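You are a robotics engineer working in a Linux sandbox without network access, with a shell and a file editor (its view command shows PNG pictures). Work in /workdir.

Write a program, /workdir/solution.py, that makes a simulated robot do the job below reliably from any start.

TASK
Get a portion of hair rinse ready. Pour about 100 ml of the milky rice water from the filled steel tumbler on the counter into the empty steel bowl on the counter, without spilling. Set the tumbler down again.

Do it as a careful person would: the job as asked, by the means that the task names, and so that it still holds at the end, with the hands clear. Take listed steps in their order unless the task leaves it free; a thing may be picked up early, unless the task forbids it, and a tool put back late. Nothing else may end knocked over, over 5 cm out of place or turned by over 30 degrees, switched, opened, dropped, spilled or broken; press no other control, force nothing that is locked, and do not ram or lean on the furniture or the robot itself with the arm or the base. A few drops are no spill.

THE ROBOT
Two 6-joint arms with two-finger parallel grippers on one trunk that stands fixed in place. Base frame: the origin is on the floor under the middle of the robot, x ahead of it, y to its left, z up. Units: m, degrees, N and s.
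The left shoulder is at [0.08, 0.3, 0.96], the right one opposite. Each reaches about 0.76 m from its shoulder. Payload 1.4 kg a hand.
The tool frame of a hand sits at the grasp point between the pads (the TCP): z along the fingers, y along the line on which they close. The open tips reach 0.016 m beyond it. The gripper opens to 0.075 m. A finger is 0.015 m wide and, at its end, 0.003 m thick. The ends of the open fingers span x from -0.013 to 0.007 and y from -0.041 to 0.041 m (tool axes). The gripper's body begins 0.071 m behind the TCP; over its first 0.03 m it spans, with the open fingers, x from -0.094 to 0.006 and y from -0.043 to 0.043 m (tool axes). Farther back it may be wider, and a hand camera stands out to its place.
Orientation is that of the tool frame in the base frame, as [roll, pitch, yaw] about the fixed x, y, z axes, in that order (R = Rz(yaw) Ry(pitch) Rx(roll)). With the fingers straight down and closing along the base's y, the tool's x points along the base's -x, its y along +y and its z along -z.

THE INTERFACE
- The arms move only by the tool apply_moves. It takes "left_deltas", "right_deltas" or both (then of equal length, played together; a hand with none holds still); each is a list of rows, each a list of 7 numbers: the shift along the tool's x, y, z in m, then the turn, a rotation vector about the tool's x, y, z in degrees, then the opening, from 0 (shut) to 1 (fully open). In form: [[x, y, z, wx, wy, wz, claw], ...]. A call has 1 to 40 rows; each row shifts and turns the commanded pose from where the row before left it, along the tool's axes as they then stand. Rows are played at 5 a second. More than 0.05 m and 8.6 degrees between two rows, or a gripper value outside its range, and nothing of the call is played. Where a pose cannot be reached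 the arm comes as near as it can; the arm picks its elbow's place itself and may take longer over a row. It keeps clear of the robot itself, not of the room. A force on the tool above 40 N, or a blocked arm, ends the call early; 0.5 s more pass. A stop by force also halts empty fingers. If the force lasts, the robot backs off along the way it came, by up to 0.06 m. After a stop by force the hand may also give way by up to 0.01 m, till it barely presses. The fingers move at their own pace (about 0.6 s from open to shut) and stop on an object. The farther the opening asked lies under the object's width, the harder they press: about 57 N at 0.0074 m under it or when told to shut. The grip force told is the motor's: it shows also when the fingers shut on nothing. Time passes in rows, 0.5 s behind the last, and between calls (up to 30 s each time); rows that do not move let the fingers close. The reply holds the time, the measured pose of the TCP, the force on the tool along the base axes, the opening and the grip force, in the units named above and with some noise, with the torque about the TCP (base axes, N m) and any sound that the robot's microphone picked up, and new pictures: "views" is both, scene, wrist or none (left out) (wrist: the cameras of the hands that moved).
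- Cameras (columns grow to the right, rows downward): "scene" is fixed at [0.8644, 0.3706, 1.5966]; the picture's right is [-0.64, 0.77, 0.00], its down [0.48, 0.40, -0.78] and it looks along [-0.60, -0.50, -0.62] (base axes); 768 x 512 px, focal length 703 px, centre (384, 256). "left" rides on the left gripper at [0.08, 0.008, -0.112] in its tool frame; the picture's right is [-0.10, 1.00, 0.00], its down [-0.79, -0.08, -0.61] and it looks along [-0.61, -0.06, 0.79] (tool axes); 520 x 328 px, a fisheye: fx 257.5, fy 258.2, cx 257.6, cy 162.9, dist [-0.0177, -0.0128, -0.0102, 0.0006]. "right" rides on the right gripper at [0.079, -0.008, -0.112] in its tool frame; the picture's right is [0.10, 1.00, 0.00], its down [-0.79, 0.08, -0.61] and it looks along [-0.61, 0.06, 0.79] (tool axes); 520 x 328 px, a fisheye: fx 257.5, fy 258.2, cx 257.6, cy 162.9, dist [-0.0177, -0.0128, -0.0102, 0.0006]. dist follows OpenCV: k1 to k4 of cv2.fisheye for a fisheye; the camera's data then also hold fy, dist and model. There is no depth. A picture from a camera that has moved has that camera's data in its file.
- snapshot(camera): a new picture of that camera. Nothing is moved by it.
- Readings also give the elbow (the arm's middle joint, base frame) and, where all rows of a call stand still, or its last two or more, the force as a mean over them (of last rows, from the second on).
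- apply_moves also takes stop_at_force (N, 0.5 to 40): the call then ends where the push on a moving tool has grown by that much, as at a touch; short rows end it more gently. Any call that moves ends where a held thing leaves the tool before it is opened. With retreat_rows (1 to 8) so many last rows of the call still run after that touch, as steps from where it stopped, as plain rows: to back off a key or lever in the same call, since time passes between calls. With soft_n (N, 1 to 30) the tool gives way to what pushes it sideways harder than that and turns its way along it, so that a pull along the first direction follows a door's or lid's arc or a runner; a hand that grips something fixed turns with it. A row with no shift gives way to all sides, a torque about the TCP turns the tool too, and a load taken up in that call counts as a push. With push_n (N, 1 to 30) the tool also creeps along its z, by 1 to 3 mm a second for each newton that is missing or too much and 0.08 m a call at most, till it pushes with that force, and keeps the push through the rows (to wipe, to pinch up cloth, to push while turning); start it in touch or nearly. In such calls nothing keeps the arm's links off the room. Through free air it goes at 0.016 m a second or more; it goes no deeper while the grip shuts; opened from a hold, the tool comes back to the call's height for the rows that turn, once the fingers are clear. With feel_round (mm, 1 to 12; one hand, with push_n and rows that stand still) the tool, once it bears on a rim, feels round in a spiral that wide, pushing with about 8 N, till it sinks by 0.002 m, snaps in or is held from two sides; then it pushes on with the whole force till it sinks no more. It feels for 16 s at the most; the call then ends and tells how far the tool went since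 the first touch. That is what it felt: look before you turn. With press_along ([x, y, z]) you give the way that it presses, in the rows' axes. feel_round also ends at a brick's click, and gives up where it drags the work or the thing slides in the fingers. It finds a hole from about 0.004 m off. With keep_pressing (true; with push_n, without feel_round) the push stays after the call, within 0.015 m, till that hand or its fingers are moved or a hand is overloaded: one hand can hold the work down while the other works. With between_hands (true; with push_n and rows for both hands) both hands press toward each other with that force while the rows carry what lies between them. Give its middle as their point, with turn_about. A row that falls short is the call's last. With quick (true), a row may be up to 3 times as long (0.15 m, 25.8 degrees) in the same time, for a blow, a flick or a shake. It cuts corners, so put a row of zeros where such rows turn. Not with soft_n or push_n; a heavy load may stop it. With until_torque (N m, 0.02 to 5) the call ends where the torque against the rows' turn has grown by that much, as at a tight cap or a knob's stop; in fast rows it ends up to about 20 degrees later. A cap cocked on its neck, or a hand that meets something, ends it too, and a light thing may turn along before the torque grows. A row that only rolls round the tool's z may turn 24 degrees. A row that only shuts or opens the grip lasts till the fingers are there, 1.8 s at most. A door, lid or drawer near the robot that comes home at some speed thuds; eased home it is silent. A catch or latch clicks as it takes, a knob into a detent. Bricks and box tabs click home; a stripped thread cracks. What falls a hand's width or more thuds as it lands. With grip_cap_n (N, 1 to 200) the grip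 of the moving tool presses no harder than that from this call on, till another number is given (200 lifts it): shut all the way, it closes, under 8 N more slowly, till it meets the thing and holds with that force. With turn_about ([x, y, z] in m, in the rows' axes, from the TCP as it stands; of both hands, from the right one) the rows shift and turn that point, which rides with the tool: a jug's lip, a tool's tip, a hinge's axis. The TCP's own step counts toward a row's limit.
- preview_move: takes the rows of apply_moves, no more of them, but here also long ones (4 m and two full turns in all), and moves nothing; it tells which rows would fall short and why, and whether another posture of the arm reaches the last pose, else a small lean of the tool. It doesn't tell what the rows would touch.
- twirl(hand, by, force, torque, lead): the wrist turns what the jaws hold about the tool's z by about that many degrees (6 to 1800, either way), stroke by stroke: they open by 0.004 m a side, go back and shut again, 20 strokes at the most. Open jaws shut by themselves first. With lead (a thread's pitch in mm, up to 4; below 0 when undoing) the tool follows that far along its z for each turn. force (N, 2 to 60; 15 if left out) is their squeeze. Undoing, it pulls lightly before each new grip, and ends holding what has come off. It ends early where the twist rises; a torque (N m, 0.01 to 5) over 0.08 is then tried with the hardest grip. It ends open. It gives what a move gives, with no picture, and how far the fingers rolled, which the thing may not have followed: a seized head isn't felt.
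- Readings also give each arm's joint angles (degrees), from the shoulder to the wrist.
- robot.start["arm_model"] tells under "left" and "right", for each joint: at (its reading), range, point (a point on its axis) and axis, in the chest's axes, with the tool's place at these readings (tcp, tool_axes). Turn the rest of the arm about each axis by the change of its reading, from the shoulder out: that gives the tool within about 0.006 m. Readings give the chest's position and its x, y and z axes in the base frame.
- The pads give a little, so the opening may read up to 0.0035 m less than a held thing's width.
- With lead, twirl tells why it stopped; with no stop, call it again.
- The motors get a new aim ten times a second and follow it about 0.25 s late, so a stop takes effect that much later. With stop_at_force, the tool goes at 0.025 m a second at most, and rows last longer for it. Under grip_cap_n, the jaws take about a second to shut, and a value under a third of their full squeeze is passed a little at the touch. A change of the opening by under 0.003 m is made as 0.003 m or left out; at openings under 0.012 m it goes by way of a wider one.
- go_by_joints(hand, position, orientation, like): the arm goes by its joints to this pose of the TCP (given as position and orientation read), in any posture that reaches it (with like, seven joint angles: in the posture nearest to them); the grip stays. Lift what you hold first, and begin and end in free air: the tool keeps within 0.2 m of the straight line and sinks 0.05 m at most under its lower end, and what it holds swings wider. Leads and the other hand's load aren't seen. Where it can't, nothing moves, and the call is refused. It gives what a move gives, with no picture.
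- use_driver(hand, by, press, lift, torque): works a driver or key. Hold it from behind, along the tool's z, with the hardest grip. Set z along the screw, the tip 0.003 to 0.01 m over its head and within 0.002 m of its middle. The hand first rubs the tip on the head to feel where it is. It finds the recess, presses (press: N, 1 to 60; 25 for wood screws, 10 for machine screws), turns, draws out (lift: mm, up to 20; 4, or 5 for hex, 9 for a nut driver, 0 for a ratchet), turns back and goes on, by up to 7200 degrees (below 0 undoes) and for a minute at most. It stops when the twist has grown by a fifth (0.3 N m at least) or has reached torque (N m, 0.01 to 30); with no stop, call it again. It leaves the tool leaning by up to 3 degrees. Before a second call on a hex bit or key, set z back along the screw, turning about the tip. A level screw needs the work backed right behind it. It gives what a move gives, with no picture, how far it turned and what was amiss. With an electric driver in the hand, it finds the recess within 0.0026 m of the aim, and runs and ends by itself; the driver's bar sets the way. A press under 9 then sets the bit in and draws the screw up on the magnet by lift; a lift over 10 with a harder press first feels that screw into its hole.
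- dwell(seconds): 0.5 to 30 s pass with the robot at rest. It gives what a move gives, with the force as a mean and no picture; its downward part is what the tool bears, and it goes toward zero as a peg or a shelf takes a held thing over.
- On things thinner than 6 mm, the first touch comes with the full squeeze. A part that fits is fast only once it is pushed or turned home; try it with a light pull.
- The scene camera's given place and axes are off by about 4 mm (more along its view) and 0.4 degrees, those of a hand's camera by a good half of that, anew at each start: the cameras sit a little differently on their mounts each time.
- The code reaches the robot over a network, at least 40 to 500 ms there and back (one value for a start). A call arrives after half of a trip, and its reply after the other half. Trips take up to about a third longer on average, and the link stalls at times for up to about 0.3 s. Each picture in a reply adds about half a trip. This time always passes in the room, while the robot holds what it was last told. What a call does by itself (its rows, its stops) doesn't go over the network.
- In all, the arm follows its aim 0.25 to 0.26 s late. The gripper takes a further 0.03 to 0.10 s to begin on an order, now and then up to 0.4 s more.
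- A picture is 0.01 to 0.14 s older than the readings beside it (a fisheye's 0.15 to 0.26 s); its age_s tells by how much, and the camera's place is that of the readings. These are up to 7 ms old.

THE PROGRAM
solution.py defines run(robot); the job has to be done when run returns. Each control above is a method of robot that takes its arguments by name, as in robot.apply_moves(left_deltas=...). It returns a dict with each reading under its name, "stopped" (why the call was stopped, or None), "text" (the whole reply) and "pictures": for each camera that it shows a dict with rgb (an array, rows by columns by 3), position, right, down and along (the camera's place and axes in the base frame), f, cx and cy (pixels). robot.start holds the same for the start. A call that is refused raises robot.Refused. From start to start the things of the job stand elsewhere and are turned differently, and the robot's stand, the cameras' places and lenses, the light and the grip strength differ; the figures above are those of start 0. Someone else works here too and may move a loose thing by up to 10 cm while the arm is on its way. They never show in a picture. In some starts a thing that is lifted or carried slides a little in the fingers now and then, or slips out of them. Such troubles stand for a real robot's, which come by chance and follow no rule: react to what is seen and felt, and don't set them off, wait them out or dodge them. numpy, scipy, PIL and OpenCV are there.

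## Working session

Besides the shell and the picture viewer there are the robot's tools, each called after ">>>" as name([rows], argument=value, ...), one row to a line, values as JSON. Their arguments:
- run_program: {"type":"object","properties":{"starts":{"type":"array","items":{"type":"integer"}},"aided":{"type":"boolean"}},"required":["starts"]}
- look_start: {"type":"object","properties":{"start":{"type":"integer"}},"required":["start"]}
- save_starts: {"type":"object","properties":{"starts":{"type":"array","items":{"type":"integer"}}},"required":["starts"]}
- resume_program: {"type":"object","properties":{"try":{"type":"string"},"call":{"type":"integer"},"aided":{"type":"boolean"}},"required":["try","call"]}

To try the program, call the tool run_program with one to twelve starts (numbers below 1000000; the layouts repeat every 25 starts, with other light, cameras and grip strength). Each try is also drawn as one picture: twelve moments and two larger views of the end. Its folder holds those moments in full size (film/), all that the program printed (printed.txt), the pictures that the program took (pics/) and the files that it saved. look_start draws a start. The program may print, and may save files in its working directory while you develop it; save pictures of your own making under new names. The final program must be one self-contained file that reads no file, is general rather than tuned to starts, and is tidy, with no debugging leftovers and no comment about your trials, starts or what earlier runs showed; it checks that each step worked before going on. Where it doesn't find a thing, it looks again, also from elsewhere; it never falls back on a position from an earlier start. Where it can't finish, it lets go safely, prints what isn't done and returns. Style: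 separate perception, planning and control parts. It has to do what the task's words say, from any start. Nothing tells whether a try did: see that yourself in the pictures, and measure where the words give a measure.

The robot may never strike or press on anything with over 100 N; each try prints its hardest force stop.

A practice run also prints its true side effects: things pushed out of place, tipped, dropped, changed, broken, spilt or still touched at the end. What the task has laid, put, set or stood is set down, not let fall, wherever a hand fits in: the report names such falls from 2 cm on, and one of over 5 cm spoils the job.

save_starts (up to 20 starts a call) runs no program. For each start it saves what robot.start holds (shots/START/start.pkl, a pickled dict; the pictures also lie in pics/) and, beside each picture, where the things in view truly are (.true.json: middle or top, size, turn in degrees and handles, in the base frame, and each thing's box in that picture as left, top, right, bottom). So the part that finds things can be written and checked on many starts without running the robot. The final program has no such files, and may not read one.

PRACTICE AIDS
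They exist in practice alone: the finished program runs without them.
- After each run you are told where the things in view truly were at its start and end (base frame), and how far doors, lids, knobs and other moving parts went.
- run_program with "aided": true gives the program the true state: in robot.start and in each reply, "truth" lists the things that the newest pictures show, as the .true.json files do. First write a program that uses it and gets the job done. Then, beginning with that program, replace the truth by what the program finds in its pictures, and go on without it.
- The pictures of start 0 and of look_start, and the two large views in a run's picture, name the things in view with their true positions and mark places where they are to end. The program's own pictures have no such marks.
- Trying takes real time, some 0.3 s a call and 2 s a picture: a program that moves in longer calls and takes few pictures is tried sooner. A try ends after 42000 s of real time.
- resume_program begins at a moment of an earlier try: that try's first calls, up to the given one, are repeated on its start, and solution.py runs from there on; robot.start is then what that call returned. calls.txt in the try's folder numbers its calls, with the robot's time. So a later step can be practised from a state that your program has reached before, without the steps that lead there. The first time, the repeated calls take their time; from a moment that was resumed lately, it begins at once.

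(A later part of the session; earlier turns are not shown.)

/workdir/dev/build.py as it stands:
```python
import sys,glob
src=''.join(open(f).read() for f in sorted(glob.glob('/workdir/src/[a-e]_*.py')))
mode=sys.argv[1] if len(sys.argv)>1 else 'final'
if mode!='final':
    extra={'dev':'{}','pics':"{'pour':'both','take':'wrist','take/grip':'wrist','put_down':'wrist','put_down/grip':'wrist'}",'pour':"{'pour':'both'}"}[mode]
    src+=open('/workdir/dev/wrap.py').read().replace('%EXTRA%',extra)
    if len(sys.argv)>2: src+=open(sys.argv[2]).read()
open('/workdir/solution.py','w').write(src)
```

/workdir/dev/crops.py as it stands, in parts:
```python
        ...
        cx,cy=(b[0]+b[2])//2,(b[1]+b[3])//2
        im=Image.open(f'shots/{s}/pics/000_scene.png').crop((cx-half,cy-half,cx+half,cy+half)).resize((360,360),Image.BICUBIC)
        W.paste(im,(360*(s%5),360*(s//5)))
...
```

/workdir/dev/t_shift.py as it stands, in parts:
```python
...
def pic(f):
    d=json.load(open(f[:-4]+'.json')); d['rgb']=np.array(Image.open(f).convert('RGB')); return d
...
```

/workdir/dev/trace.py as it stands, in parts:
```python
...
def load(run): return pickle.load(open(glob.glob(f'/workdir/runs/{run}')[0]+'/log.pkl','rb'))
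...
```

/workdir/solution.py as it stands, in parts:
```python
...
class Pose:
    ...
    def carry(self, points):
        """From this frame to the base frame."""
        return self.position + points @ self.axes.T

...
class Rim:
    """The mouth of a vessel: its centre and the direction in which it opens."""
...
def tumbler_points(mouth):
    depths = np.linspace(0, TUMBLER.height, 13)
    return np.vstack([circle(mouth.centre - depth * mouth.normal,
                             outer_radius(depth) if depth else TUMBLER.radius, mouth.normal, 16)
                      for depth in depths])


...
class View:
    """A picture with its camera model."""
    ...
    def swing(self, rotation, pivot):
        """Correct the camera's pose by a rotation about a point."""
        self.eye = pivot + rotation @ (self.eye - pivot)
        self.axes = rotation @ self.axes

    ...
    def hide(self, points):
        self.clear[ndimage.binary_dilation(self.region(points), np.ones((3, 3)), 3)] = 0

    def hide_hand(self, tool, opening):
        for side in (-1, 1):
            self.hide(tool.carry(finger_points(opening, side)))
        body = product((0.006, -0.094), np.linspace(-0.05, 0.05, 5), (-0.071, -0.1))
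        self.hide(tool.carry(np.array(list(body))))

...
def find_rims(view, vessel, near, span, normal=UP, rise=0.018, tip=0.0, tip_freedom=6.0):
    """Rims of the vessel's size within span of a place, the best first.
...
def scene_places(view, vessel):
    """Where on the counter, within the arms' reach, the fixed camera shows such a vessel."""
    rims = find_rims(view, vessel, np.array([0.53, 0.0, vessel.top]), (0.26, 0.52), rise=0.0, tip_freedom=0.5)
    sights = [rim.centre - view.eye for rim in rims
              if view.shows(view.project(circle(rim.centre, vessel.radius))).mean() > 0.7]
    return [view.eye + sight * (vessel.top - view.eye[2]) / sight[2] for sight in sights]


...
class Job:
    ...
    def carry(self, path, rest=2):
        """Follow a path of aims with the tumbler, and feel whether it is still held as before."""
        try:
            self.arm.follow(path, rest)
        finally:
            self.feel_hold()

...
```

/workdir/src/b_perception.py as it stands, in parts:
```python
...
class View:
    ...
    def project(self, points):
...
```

View /workdir/dev/v.png

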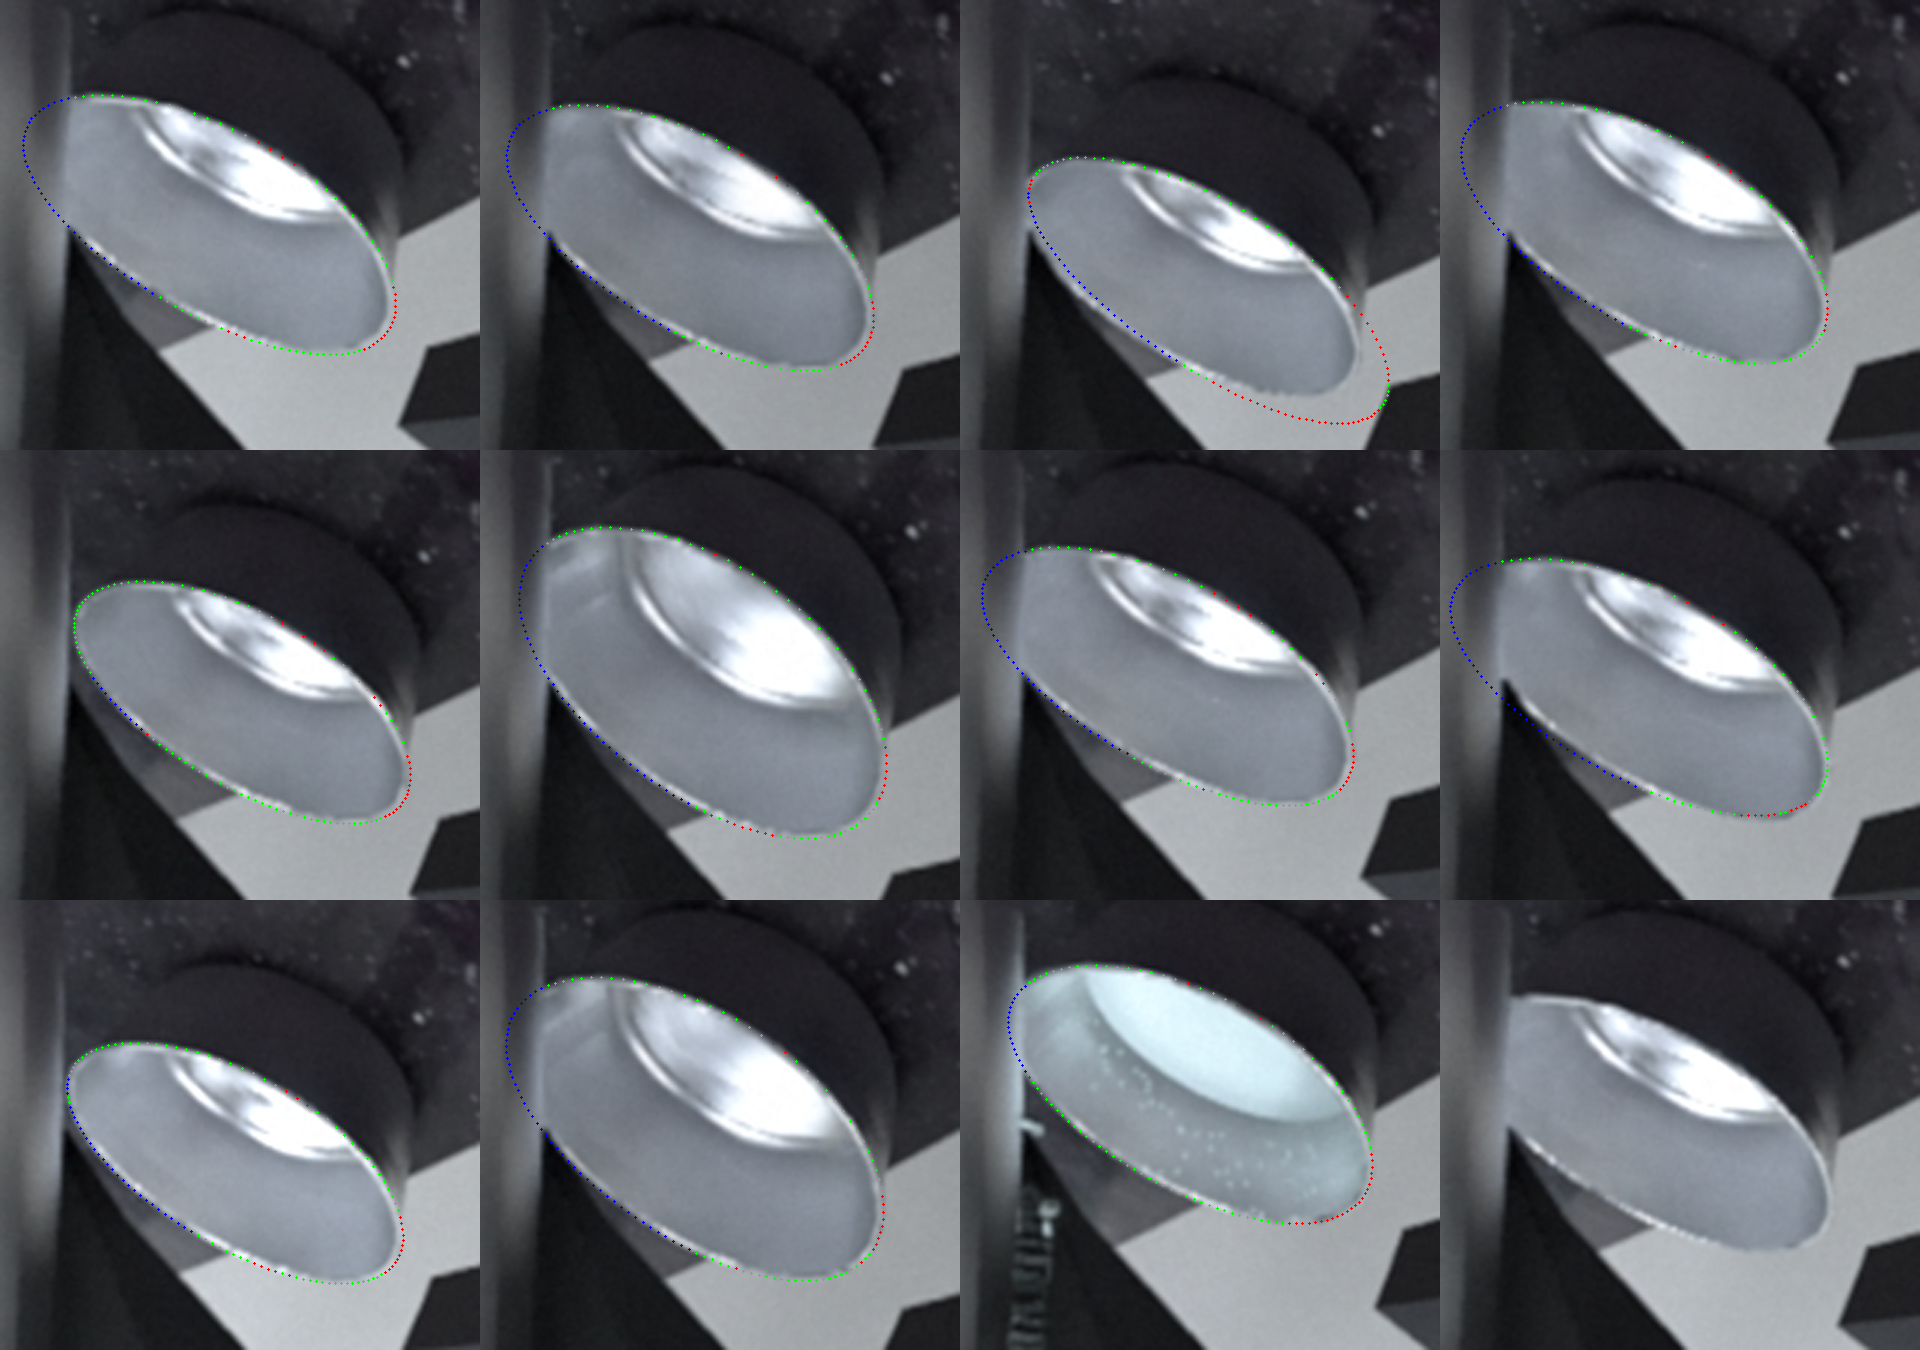

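```bash
cd /workdir/dev; cat > t_back.py <<'E'
import sys,glob,os,pickle,numpy as np
sys.path[:0]=['/workdir','/workdir/dev']
import solution as S
from multiprocessing import Pool
back=S.backlit_edge
used=[]
def spy(*a):
    r=back(*a); used.append(r.any()); return r
def both(fn):
    used.clear(); S.backlit_edge=spy; new=fn()
    if not any(used): return new,new
    S.backlit_edge=lambda v,p,n: np.zeros(len(p),bool); return fn(),new
def report(name,old,new,out):
    c=lambda r: getattr(r,'centre',r)
    extra=[r for r in new if not any(np.linalg.norm(c(r)-c(o))<0.012 for o in old)]
    moved=old and new and np.linalg.norm(c(old[0])-c(new[0]))>0.002
    if extra or moved: out.append(f'{name}: old {[c(r).round(3).tolist() for r in old[:1]]} new {[c(r).round(3).tolist() for r in new[:1]]} extra {[c(r).round(3).tolist() for r in extra]}')
def scene(name,p,out):
    v=S.View(p)
    for ves in (S.BOWL,S.TUMBLER): report(f'{name} scene {ves.name}',*both(lambda:S.scene_places(v,ves)),out)
def job(f):
    out=[];n=0
    if f.endswith('start.pkl'):
        scene(f,pickle.load(open(f,'rb'))['pictures']['scene'],out); return out,1
    last={}
    for i,e in enumerate(pickle.load(open(f,'rb'))):
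        last.update(e['rep']); ps=e['rep'].get('pictures') or {}; name=f.split('/')[-2]+f' {i} '+e['tag']
        if e['kind'] not in('snap','start'): continue
        n+=1
        if 'scene' in ps: scene(name,ps['scene'],out); continue
        st=e['state']; k=st['side']
        P=S.Pose(np.array(last[k+'_position']),st['lean']@S.Rotation.from_euler('xyz',last[k+'_orientation'],degrees=True).as_matrix())
        v=S.View(ps[k]); v.swing(st['lean'],P.position); v.hide_hand(P,last[k+'_width'])
        if st['mouth'] is not None: v.hide(S.tumbler_points(S.Rim(P.carry(st['mouth'][0]),P.axes@st['mouth'][1])))
        for ves in (S.BOWL,S.TUMBLER):
            if ves.name not in st['places'] or (st['mouth'] is not None and ves is S.TUMBLER): continue
            near=st['places'][ves.name]
            if np.linalg.norm(near-v.eye)>0.36: continue
            report(f'{name} {ves.name} at {near.round(3)}',*both(lambda:S.find_rims(v,ves,near,0.13,rise=0.018,tip=3.0)),out)
    return out,n
fs=sorted(glob.glob('/workdir/shots/*/start.pkl'))+sorted(glob.glob('/workdir/runs/01[568]*/log.pkl'))
with Pool(2) as p:
    N=0
    for out,n in p.imap(job,fs):
        N+=n
        for o in out: print(o,flush=True)
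print('pictures',N)
E
OMP_NUM_THREADS=1 OPENBLAS_NUM_THREADS=1 timeout 570 python3 t_back.py
```

```text
015_start100 10 gauge/inspect bowl at [0.433 0.022 0.932]: old [[0.441, 0.018, 0.944]] new [[0.441, 0.018, 0.944]] extra [[0.44, 0.034, 0.923]]
015_start109 17 take tumbler at [ 0.477 -0.17   0.981]: old [] new [[0.523, -0.144, 1.0]] extra [[0.523, -0.144, 1.0]]
016_start202 17 take tumbler at [ 0.617 -0.158  0.978]: old [] new [[0.622, -0.157, 0.995]] extra [[0.622, -0.157, 0.995]]
016_start206 17 take bowl at [0.61  0.111 0.946]: old [[0.645, 0.136, 0.942]] new [[0.644, 0.151, 0.942]] extra []
pictures 472
```

```bash
cd /workdir && python3 dev/build.py final && md5sum solution.py && awk 'length>120' solution.py | wc -l && grep -c "pickle\|open(\|truth" solution.py; python3 -c "import solution"
```

```text
9c724ab3eafad31718a505982d828058  solution.py
0
0
```

>>> run_program(starts=[409,424,404,414,412,417,401,402,405,408,410,420])

```text
start 409: the program ran to its end; ended at 145 s after 55 calls; force stops 0; side effects: none; picture: runs/019_start409/film.png
truly, at the start (base frame, m): steel tumbler middle [0.473, -0.17, 0.928], turned -162.0 degrees; steel bowl middle [0.395, 0.213, 0.906], turned -105.0 degrees; top drawer unit drawer middle [0.552, -0.225, 0.755], slid to 0.0 (shut 0.0, open 0.475); kitchen scale tare button middle [0.606, 0.557, 0.899], slid to -0.0 (shut 0.0, open 0.002); second drawer unit drawer middle [0.552, -0.225, 0.605], slid to 0.0 (shut 0.0, open 0.475); right pot cupboard door middle [0.354, 0.251, 0.475], turned to 0.0 degrees (shut 0.0, open 94.0)
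truly, at the end (base frame, m): steel tumbler middle [0.483, -0.169, 0.928], turned -162.0 degrees; steel bowl middle [0.395, 0.213, 0.906], turned -105.0 degrees; kitchen scale tare button middle [0.606, 0.557, 0.899], slid to -0.0 (shut 0.0, open 0.002)
truly, parts that move: top drawer unit drawer slides from 0 (shut) to 475 (open) mm: 0 at the start, 0 to 0 on the way, 0 at the end; kitchen scale tare button slides from 0 (shut) to 2 (open) mm: -0 at the start, -0 to -0 on the way, -0 at the end; second drawer unit drawer slides from 0 (shut) to 475 (open) mm: 0 at the start, 0 to 0 on the way, 0 at the end; right pot cupboard door turns from 0 (shut) to 94 (open) degrees: 0 at the start, 0 to 0 on the way, 0 at the end
The tumbler holds 133 ml.
The tumbler holds 34 ml.
Done: about 99 ml are in the bowl, and the tumbler stands on the counter.

start 424: the program ran to its end; ended at 145 s after 55 calls; force stops 0; side effects: none; picture: runs/019_start424/film.png
truly, at the start (base frame, m): steel tumbler middle [0.473, -0.349, 0.928], turned -160.0 degrees; steel bowl middle [0.503, 0.044, 0.906], turned 11.0 degrees; right pot cupboard door middle [0.354, 0.251, 0.475], turned to 0.0 degrees (shut 0.0, open 94.0); left store cupboard door middle [0.354, -0.661, 0.475], turned to 0.0 degrees (shut 0.0, open 94.0); kitchen scale tare button middle [0.606, 0.557, 0.899], slid to -0.0 (shut 0.0, open 0.002); comb middle [0.7, -0.595, 0.882], turned -4.0 degrees; teaspoon middle [0.68, -0.525, 0.887], turned 7.0 degrees
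truly, at the end (base frame, m): steel tumbler middle [0.48, -0.347, 0.928], turned -161.0 degrees; steel bowl middle [0.503, 0.044, 0.906], turned 11.0 degrees; kitchen scale tare button middle [0.606, 0.557, 0.899], slid to -0.0 (shut 0.0, open 0.002)
truly, parts that move: right pot cupboard door turns from 0 (shut) to 94 (open) degrees: 0 at the start, 0 to 0 on the way, 0 at the end; left store cupboard door turns from 0 (shut) to 94 (open) degrees: 0 at the start, 0 to 0 on the way, 0 at the end; kitchen scale tare button slides from 0 (shut) to 2 (open) mm: -0 at the start, -0 to -0 on the way, -0 at the end; top drawer unit drawer slides from 0 (shut) to 475 (open) mm: 0 at the start, 0 to 0 on the way, 0 at the end; spray button slides from 0 (shut) to 6 (open) mm: -0 at the start, -0 to -0 on the way, -0 at the end; second drawer unit drawer slides from 0 (shut) to 475 (open) mm: 0 at the start, 0 to 0 on the way, 0 at the end
The tumbler holds 126 ml.
The tumbler holds 22 ml.
Done: about 104 ml are in the bowl, and the tumbler stands on the counter.

start 404: the program ran to its end; ended at 154 s after 58 calls; force stops 0; side effects: none; picture: runs/019_start404/film.png
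truly, at the start (base frame, m): steel tumbler middle [0.523, -0.151, 0.928], turned -18.0 degrees; steel bowl middle [0.527, 0.176, 0.906], turned 170.0 degrees; top drawer unit drawer middle [0.652, -0.225, 0.755], slid to 0.0 (shut 0.0, open 0.475); second drawer unit drawer middle [0.652, -0.225, 0.605], slid to 0.0 (shut 0.0, open 0.475); kitchen scale tare button middle [0.706, 0.557, 0.899], slid to -0.0 (shut 0.0, open 0.002); right pot cupboard door middle [0.454, 0.251, 0.475], turned to 0.0 degrees (shut 0.0, open 94.0); strainer middle [0.803, -0.422, 0.9], turned -170.0 degrees
truly, at the end (base frame, m): steel tumbler middle [0.535, -0.147, 0.928], turned -19.0 degrees; steel bowl middle [0.527, 0.176, 0.906], turned 170.0 degrees
truly, parts that move: top drawer unit drawer slides from 0 (shut) to 475 (open) mm: 0 at the start, 0 to 0 on the way, 0 at the end; second drawer unit drawer slides from 0 (shut) to 475 (open) mm: 0 at the start, 0 to 0 on the way, 0 at the end; kitchen scale tare button slides from 0 (shut) to 2 (open) mm: -0 at the start, -0 to -0 on the way, -0 at the end; right pot cupboard door turns from 0 (shut) to 94 (open) degrees: 0 at the start, 0 to 0 on the way, 0 at the end
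The tumbler holds 133 ml.
The tumbler holds 36 ml.
Done: about 98 ml are in the bowl, and the tumbler stands on the counter.

start 414: the program ran to its end; ended at 150 s after 56 calls; force stops 0; side effects: none; picture: runs/019_start414/film.png
truly, at the start (base frame, m): steel tumbler middle [0.492, -0.116, 0.928], turned 41.0 degrees; steel bowl middle [0.68, 0.133, 0.906], turned -38.0 degrees; top drawer unit drawer middle [0.602, -0.275, 0.755], slid to 0.0 (shut 0.0, open 0.475); kitchen scale tare button middle [0.656, 0.507, 0.899], slid to -0.0 (shut 0.0, open 0.002); second drawer unit drawer middle [0.602, -0.275, 0.605], slid to 0.0 (shut 0.0, open 0.475); right pot cupboard door middle [0.404, 0.201, 0.475], turned to 0.0 degrees (shut 0.0, open 94.0)
truly, at the end (base frame, m): steel tumbler middle [0.504, -0.122, 0.928], turned 40.0 degrees; steel bowl middle [0.68, 0.133, 0.906], turned -38.0 degrees
truly, parts that move: top drawer unit drawer slides from 0 (shut) to 475 (open) mm: 0 at the start, 0 to 0 on the way, 0 at the end; kitchen scale tare button slides from 0 (shut) to 2 (open) mm: -0 at the start, -0 to -0 on the way, -0 at the end; second drawer unit drawer slides from 0 (shut) to 475 (open) mm: 0 at the start, 0 to 0 on the way, 0 at the end; right pot cupboard door turns from 0 (shut) to 94 (open) degrees: 0 at the start, 0 to 0 on the way, 0 at the end
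The tumbler holds 132 ml.
The tumbler holds 30 ml.
Done: about 102 ml are in the bowl, and the tumbler stands on the counter.

start 412: the program ran to its end; ended at 223 s after 86 calls; force stops 0; side effects: none; picture: runs/019_start412/film.png
truly, at the start (base frame, m): steel tumbler middle [0.512, -0.157, 0.928], turned -178.0 degrees; steel bowl middle [0.614, 0.146, 0.906], turned 76.0 degrees; top drawer unit drawer middle [0.702, -0.175, 0.755], slid to 0.0 (shut 0.0, open 0.475); right pot cupboard door middle [0.504, 0.301, 0.475], turned to 0.0 degrees (shut 0.0, open 94.0); second drawer unit drawer middle [0.702, -0.175, 0.605], slid to 0.0 (shut 0.0, open 0.475)
truly, at the end (base frame, m): steel tumbler middle [0.54, 0.057, 0.928], turned -160.0 degrees; steel bowl middle [0.614, 0.146, 0.906], turned 77.0 degrees
truly, parts that move: top drawer unit drawer slides from 0 (shut) to 475 (open) mm: 0 at the start, 0 to 0 on the way, 0 at the end; right pot cupboard door turns from 0 (shut) to 94 (open) degrees: 0 at the start, 0 to 0 on the way, 0 at the end; second drawer unit drawer slides from 0 (shut) to 475 (open) mm: 0 at the start, 0 to 0 on the way, 0 at the end; kitchen scale tare button slides from 0 (shut) to 2 (open) mm: -0 at the start, -0 to -0 on the way, -0 at the end
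The tumbler holds 128 ml.
A step failed: the tumbler slipped from the fingers.
The tumbler holds 129 ml.
The tumbler holds 36 ml.
Done: about 92 ml are in the bowl, and the tumbler stands on the counter.

start 417: the program ran to its end; ended at 263 s after 113 calls; force stops 0; side effects: none; picture: runs/019_start417/film.png
truly, at the start (base frame, m): steel tumbler middle [0.631, -0.14, 0.928], turned -92.0 degrees; steel bowl middle [0.507, 0.173, 0.906], turned -33.0 degrees; top drawer unit drawer middle [0.602, -0.175, 0.755], slid to 0.0 (shut 0.0, open 0.475); right pot cupboard door middle [0.404, 0.301, 0.475], turned to 0.0 degrees (shut 0.0, open 94.0); second drawer unit drawer middle [0.602, -0.175, 0.605], slid to 0.0 (shut 0.0, open 0.475)
truly, at the end (base frame, m): steel tumbler middle [0.594, -0.042, 0.928], turned -109.0 degrees; steel bowl middle [0.507, 0.173, 0.906], turned -33.0 degrees; kitchen scale tare button middle [0.656, 0.607, 0.899], slid to -0.0 (shut 0.0, open 0.002)
truly, parts that move: top drawer unit drawer slides from 0 (shut) to 475 (open) mm: 0 at the start, 0 to 0 on the way, 0 at the end; right pot cupboard door turns from 0 (shut) to 94 (open) degrees: 0 at the start, 0 to 0 on the way, 0 at the end; second drawer unit drawer slides from 0 (shut) to 475 (open) mm: 0 at the start, 0 to 0 on the way, 0 at the end; kitchen scale tare button slides from 0 (shut) to 2 (open) mm: -0 at the start, -0 to -0 on the way, -0 at the end; spray button slides from 0 (shut) to 6 (open) mm: -0 at the start, -0 to -0 on the way, -0 at the end
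The tumbler holds 128 ml.
A step failed: the tumbler has shifted in the fingers.
The tumbler holds 36 ml.
Done: about 92 ml are in the bowl, and the tumbler stands on the counter.

start 401: the program ran to its end; ended at 138 s after 54 calls; force stops 0; side effects: none; picture: runs/019_start401/film.png
truly, at the start (base frame, m): steel tumbler middle [0.439, 0.068, 0.928], turned 6.0 degrees; steel bowl middle [0.454, 0.221, 0.906], turned -110.0 degrees; top drawer unit drawer middle [0.602, -0.225, 0.755], slid to 0.0 (shut 0.0, open 0.475); second drawer unit drawer middle [0.602, -0.225, 0.605], slid to 0.0 (shut 0.0, open 0.475); right pot cupboard door middle [0.404, 0.251, 0.475], turned to 0.0 degrees (shut 0.0, open 94.0); kitchen scale tare button middle [0.656, 0.557, 0.899], slid to -0.0 (shut 0.0, open 0.002)
truly, at the end (base frame, m): steel tumbler middle [0.442, 0.067, 0.928], turned 7.0 degrees; steel bowl middle [0.454, 0.221, 0.906], turned -110.0 degrees
truly, parts that move: top drawer unit drawer slides from 0 (shut) to 475 (open) mm: 0 at the start, 0 to 0 on the way, 0 at the end; second drawer unit drawer slides from 0 (shut) to 475 (open) mm: 0 at the start, 0 to 0 on the way, 0 at the end; right pot cupboard door turns from 0 (shut) to 94 (open) degrees: 0 at the start, 0 to 0 on the way, 0 at the end; kitchen scale tare button slides from 0 (shut) to 2 (open) mm: -0 at the start, -0 to -0 on the way, -0 at the end
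The tumbler holds 129 ml.
The tumbler holds 31 ml.
Done: about 98 ml are in the bowl, and the tumbler stands on the counter.

start 402: the program ran to its end; ended at 230 s after 85 calls; force stops 0; side effects: none; picture: runs/019_start402/film.png
truly, at the start (base frame, m): steel tumbler middle [0.617, -0.159, 0.928], turned -136.0 degrees; steel bowl middle [0.597, 0.171, 0.906], turned -140.0 degrees; top drawer unit drawer middle [0.752, -0.325, 0.755], slid to 0.0 (shut 0.0, open 0.475); kitchen scale tare button middle [0.806, 0.457, 0.899], slid to -0.0 (shut 0.0, open 0.002)
truly, at the end (base frame, m): steel tumbler middle [0.613, -0.021, 0.928], turned -124.0 degrees; steel bowl middle [0.597, 0.171, 0.906], turned -140.0 degrees
truly, parts that move: top drawer unit drawer slides from 0 (shut) to 475 (open) mm: 0 at the start, 0 to 0 on the way, 0 at the end; kitchen scale tare button slides from 0 (shut) to 2 (open) mm: -0 at the start, -0 to -0 on the way, -0 at the end; second drawer unit drawer slides from 0 (shut) to 475 (open) mm: 0 at the start, 0 to 0 on the way, 0 at the end
The tumbler holds 127 ml.
The tumbler holds 26 ml.
Done: about 101 ml are in the bowl, and the tumbler stands on the counter.

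start 405: the program ran to its end; ended at 179 s after 76 calls; force stops 0; side effects: none; picture: runs/019_start405/film.png
truly, at the start (base frame, m): steel tumbler middle [0.444, -0.19, 0.928], turned 73.0 degrees; steel bowl middle [0.564, -0.008, 0.906], turned 154.0 degrees; top drawer unit drawer middle [0.552, -0.275, 0.755], slid to 0.0 (shut 0.0, open 0.475); second drawer unit drawer middle [0.552, -0.275, 0.605], slid to 0.0 (shut 0.0, open 0.475); kitchen scale tare button middle [0.606, 0.507, 0.899], slid to -0.0 (shut 0.0, open 0.002); right pot cupboard door middle [0.354, 0.201, 0.475], turned to 0.0 degrees (shut 0.0, open 94.0)
truly, at the end (base frame, m): steel tumbler middle [0.45, -0.185, 0.928], turned 69.0 degrees; steel bowl middle [0.564, -0.008, 0.906], turned 154.0 degrees; kitchen scale tare button middle [0.606, 0.507, 0.899], slid to -0.0 (shut 0.0, open 0.002)
truly, parts that move: top drawer unit drawer slides from 0 (shut) to 475 (open) mm: 0 at the start, 0 to 0 on the way, 0 at the end; second drawer unit drawer slides from 0 (shut) to 475 (open) mm: 0 at the start, 0 to 0 on the way, 0 at the end; kitchen scale tare button slides from 0 (shut) to 2 (open) mm: -0 at the start, -0 to -0 on the way, -0 at the end; right pot cupboard door turns from 0 (shut) to 94 (open) degrees: 0 at the start, 0 to 0 on the way, 0 at the end
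The tumbler holds 127 ml.
A step failed: the tumbler slipped from the fingers.
The tumbler holds 129 ml.
The tumbler holds 34 ml.
Done: about 96 ml are in the bowl, and the tumbler stands on the counter.

start 408: the program ran to its end; ended at 157 s after 57 calls; force stops 0; side effects: none; picture: runs/019_start408/film.png
truly, at the start (base frame, m): steel tumbler middle [0.575, -0.099, 0.928], turned -92.0 degrees; steel bowl middle [0.595, 0.049, 0.906], turned -119.0 degrees; top drawer unit drawer middle [0.752, -0.325, 0.755], slid to 0.0 (shut 0.0, open 0.475); kitchen scale tare button middle [0.806, 0.457, 0.899], slid to -0.0 (shut 0.0, open 0.002)
truly, at the end (base frame, m): steel tumbler middle [0.584, -0.098, 0.928], turned -101.0 degrees; steel bowl middle [0.595, 0.049, 0.906], turned -119.0 degrees
truly, parts that move: top drawer unit drawer slides from 0 (shut) to 475 (open) mm: 0 at the start, 0 to 0 on the way, 0 at the end; kitchen scale tare button slides from 0 (shut) to 2 (open) mm: -0 at the start, -0 to -0 on the way, -0 at the end; second drawer unit drawer slides from 0 (shut) to 475 (open) mm: 0 at the start, 0 to 0 on the way, 0 at the end
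The tumbler holds 131 ml.
The tumbler holds 28 ml.
Done: about 103 ml are in the bowl, and the tumbler stands on the counter.

start 410: the program ran to its end; ended at 412 s after 184 calls; force stops 0; side effects: none; picture: runs/019_start410/film.png
truly, at the start (base frame, m): steel tumbler middle [0.523, -0.184, 0.928], turned 29.0 degrees; steel bowl middle [0.527, 0.147, 0.906], turned 87.0 degrees; kitchen scale tare button middle [0.706, 0.357, 0.899], slid to -0.0 (shut 0.0, open 0.002); top drawer unit drawer middle [0.652, -0.425, 0.755], slid to 0.0 (shut 0.0, open 0.475); second drawer unit drawer middle [0.652, -0.425, 0.605], slid to 0.0 (shut 0.0, open 0.475); kitchen scale middle [0.79, 0.415, 0.889], turned -88.0 degrees; left pot cupboard door middle [0.454, 0.449, 0.475], turned to 0.0 degrees (shut 0.0, open 94.0)
truly, at the end (base frame, m): steel tumbler middle [0.564, -0.167, 0.928], turned 38.0 degrees; steel bowl middle [0.527, 0.147, 0.906], turned 88.0 degrees
truly, parts that move: kitchen scale tare button slides from 0 (shut) to 2 (open) mm: -0 at the start, -0 to -0 on the way, -0 at the end; top drawer unit drawer slides from 0 (shut) to 475 (open) mm: 0 at the start, 0 to 0 on the way, 0 at the end; second drawer unit drawer slides from 0 (shut) to 475 (open) mm: 0 at the start, 0 to 0 on the way, 0 at the end; left pot cupboard door turns from 0 (shut) to 94 (open) degrees: 0 at the start, 0 to 0 on the way, 0 at the end
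The tumbler holds 131 ml.
A step failed: the tumbler has shifted in the fingers.
A step failed: the tumbler has shifted in the fingers.
The tumbler holds 73 ml.
A step failed: the tumbler has shifted in the fingers.
The tumbler holds 20 ml.
Done: about 111 ml are in the bowl, and the tumbler stands on the counter.

start 420: the program ran to its end; ended at 146 s after 56 calls; force stops 0; side effects: none; picture: runs/019_start420/film.png
truly, at the start (base frame, m): steel tumbler middle [0.461, -0.126, 0.928], turned 152.0 degrees; steel bowl middle [0.451, 0.123, 0.906], turned 96.0 degrees; top drawer unit drawer middle [0.602, -0.225, 0.755], slid to 0.0 (shut 0.0, open 0.475); second drawer unit drawer middle [0.602, -0.225, 0.605], slid to 0.0 (shut 0.0, open 0.475); right pot cupboard door middle [0.404, 0.251, 0.475], turned to 0.0 degrees (shut 0.0, open 94.0); kitchen scale tare button middle [0.656, 0.557, 0.899], slid to -0.0 (shut 0.0, open 0.002)
truly, at the end (base frame, m): steel tumbler middle [0.466, -0.121, 0.928], turned 151.0 degrees; steel bowl middle [0.451, 0.123, 0.906], turned 96.0 degrees; kitchen scale tare button middle [0.656, 0.557, 0.899], slid to -0.0 (shut 0.0, open 0.002)
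truly, parts that move: top drawer unit drawer slides from 0 (shut) to 475 (open) mm: 0 at the start, 0 to 0 on the way, 0 at the end; second drawer unit drawer slides from 0 (shut) to 475 (open) mm: 0 at the start, 0 to 0 on the way, 0 at the end; right pot cupboard door turns from 0 (shut) to 94 (open) degrees: 0 at the start, 0 to 0 on the way, 0 at the end; kitchen scale tare button slides from 0 (shut) to 2 (open) mm: -0 at the start, -0 to -0 on the way, -0 at the end
The tumbler holds 127 ml.
The tumbler holds 32 ml.
Done: about 95 ml are in the bowl, and the tumbler stands on the counter.
```

```bash
cd /workdir; ls runs/019_start412/film; python3 - <<'E'
import sys; sys.path.insert(0,'dev')
from t_shift import *
B={409:(.395,.213),424:(.503,.044),404:(.527,.176),414:(.68,.133),412:(.614,.146),417:(.507,.173),401:(.454,.221),402:(.597,.171),405:(.564,-.008),408:(.595,.049),410:(.527,.147),420:(.451,.123)}
T={409:(.483,-.169),424:(.48,-.347),404:(.535,-.147),414:(.504,-.122),412:(.54,.057),417:(.594,-.042),401:(.442,.067),402:(.613,-.021),405:(.45,-.185),408:(.584,-.098),410:(.564,-.167),420:(.466,-.121)}
ims=[]
for s in B:
    d=f'runs/019_start{s}'
    v=S.View(pic(d+'/pics/000_scene.png'))
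    f=sorted(x for x in glob.glob(d+'/film/*') if cv2.imread(x) is not None and cv2.imread(x).shape[1]==768)[-1]
    im=cv2.imread(f)
    p=v.project(np.array([[*B[s],.91],[*T[s],.93]])); c=p.mean(0); h=max(np.abs(p[0]-p[1])[0]/2+90,(np.abs(p[0]-p[1])[1]/2+75)*1.3)
    k=260/h; M=np.array([[k,0,260-c[0]*k],[0,k,200-c[1]*k]])
    o=cv2.warpAffine(im,M,(520,400),flags=cv2.INTER_CUBIC); cv2.putText(o,str(s),(5,20),0,.7,(0,255,0),2); ims.append(o)
cv2.imwrite('dev/v.png',np.vstack([np.hstack(ims[i:i+3]) for i in range(0,12,3)]))
E
```

```text
00_0s.png
01_25s.png
02_43s.png
03_57s.png
04_79s.png
05_91s.png
06_104s.png
07_120s.png
08_135s.png
09_165s.png
10_185s.png
11_223s.pngTraceback (most recent call last):
  File "<stdin>", line 9, in <module>
IndexError: list index out of range
```

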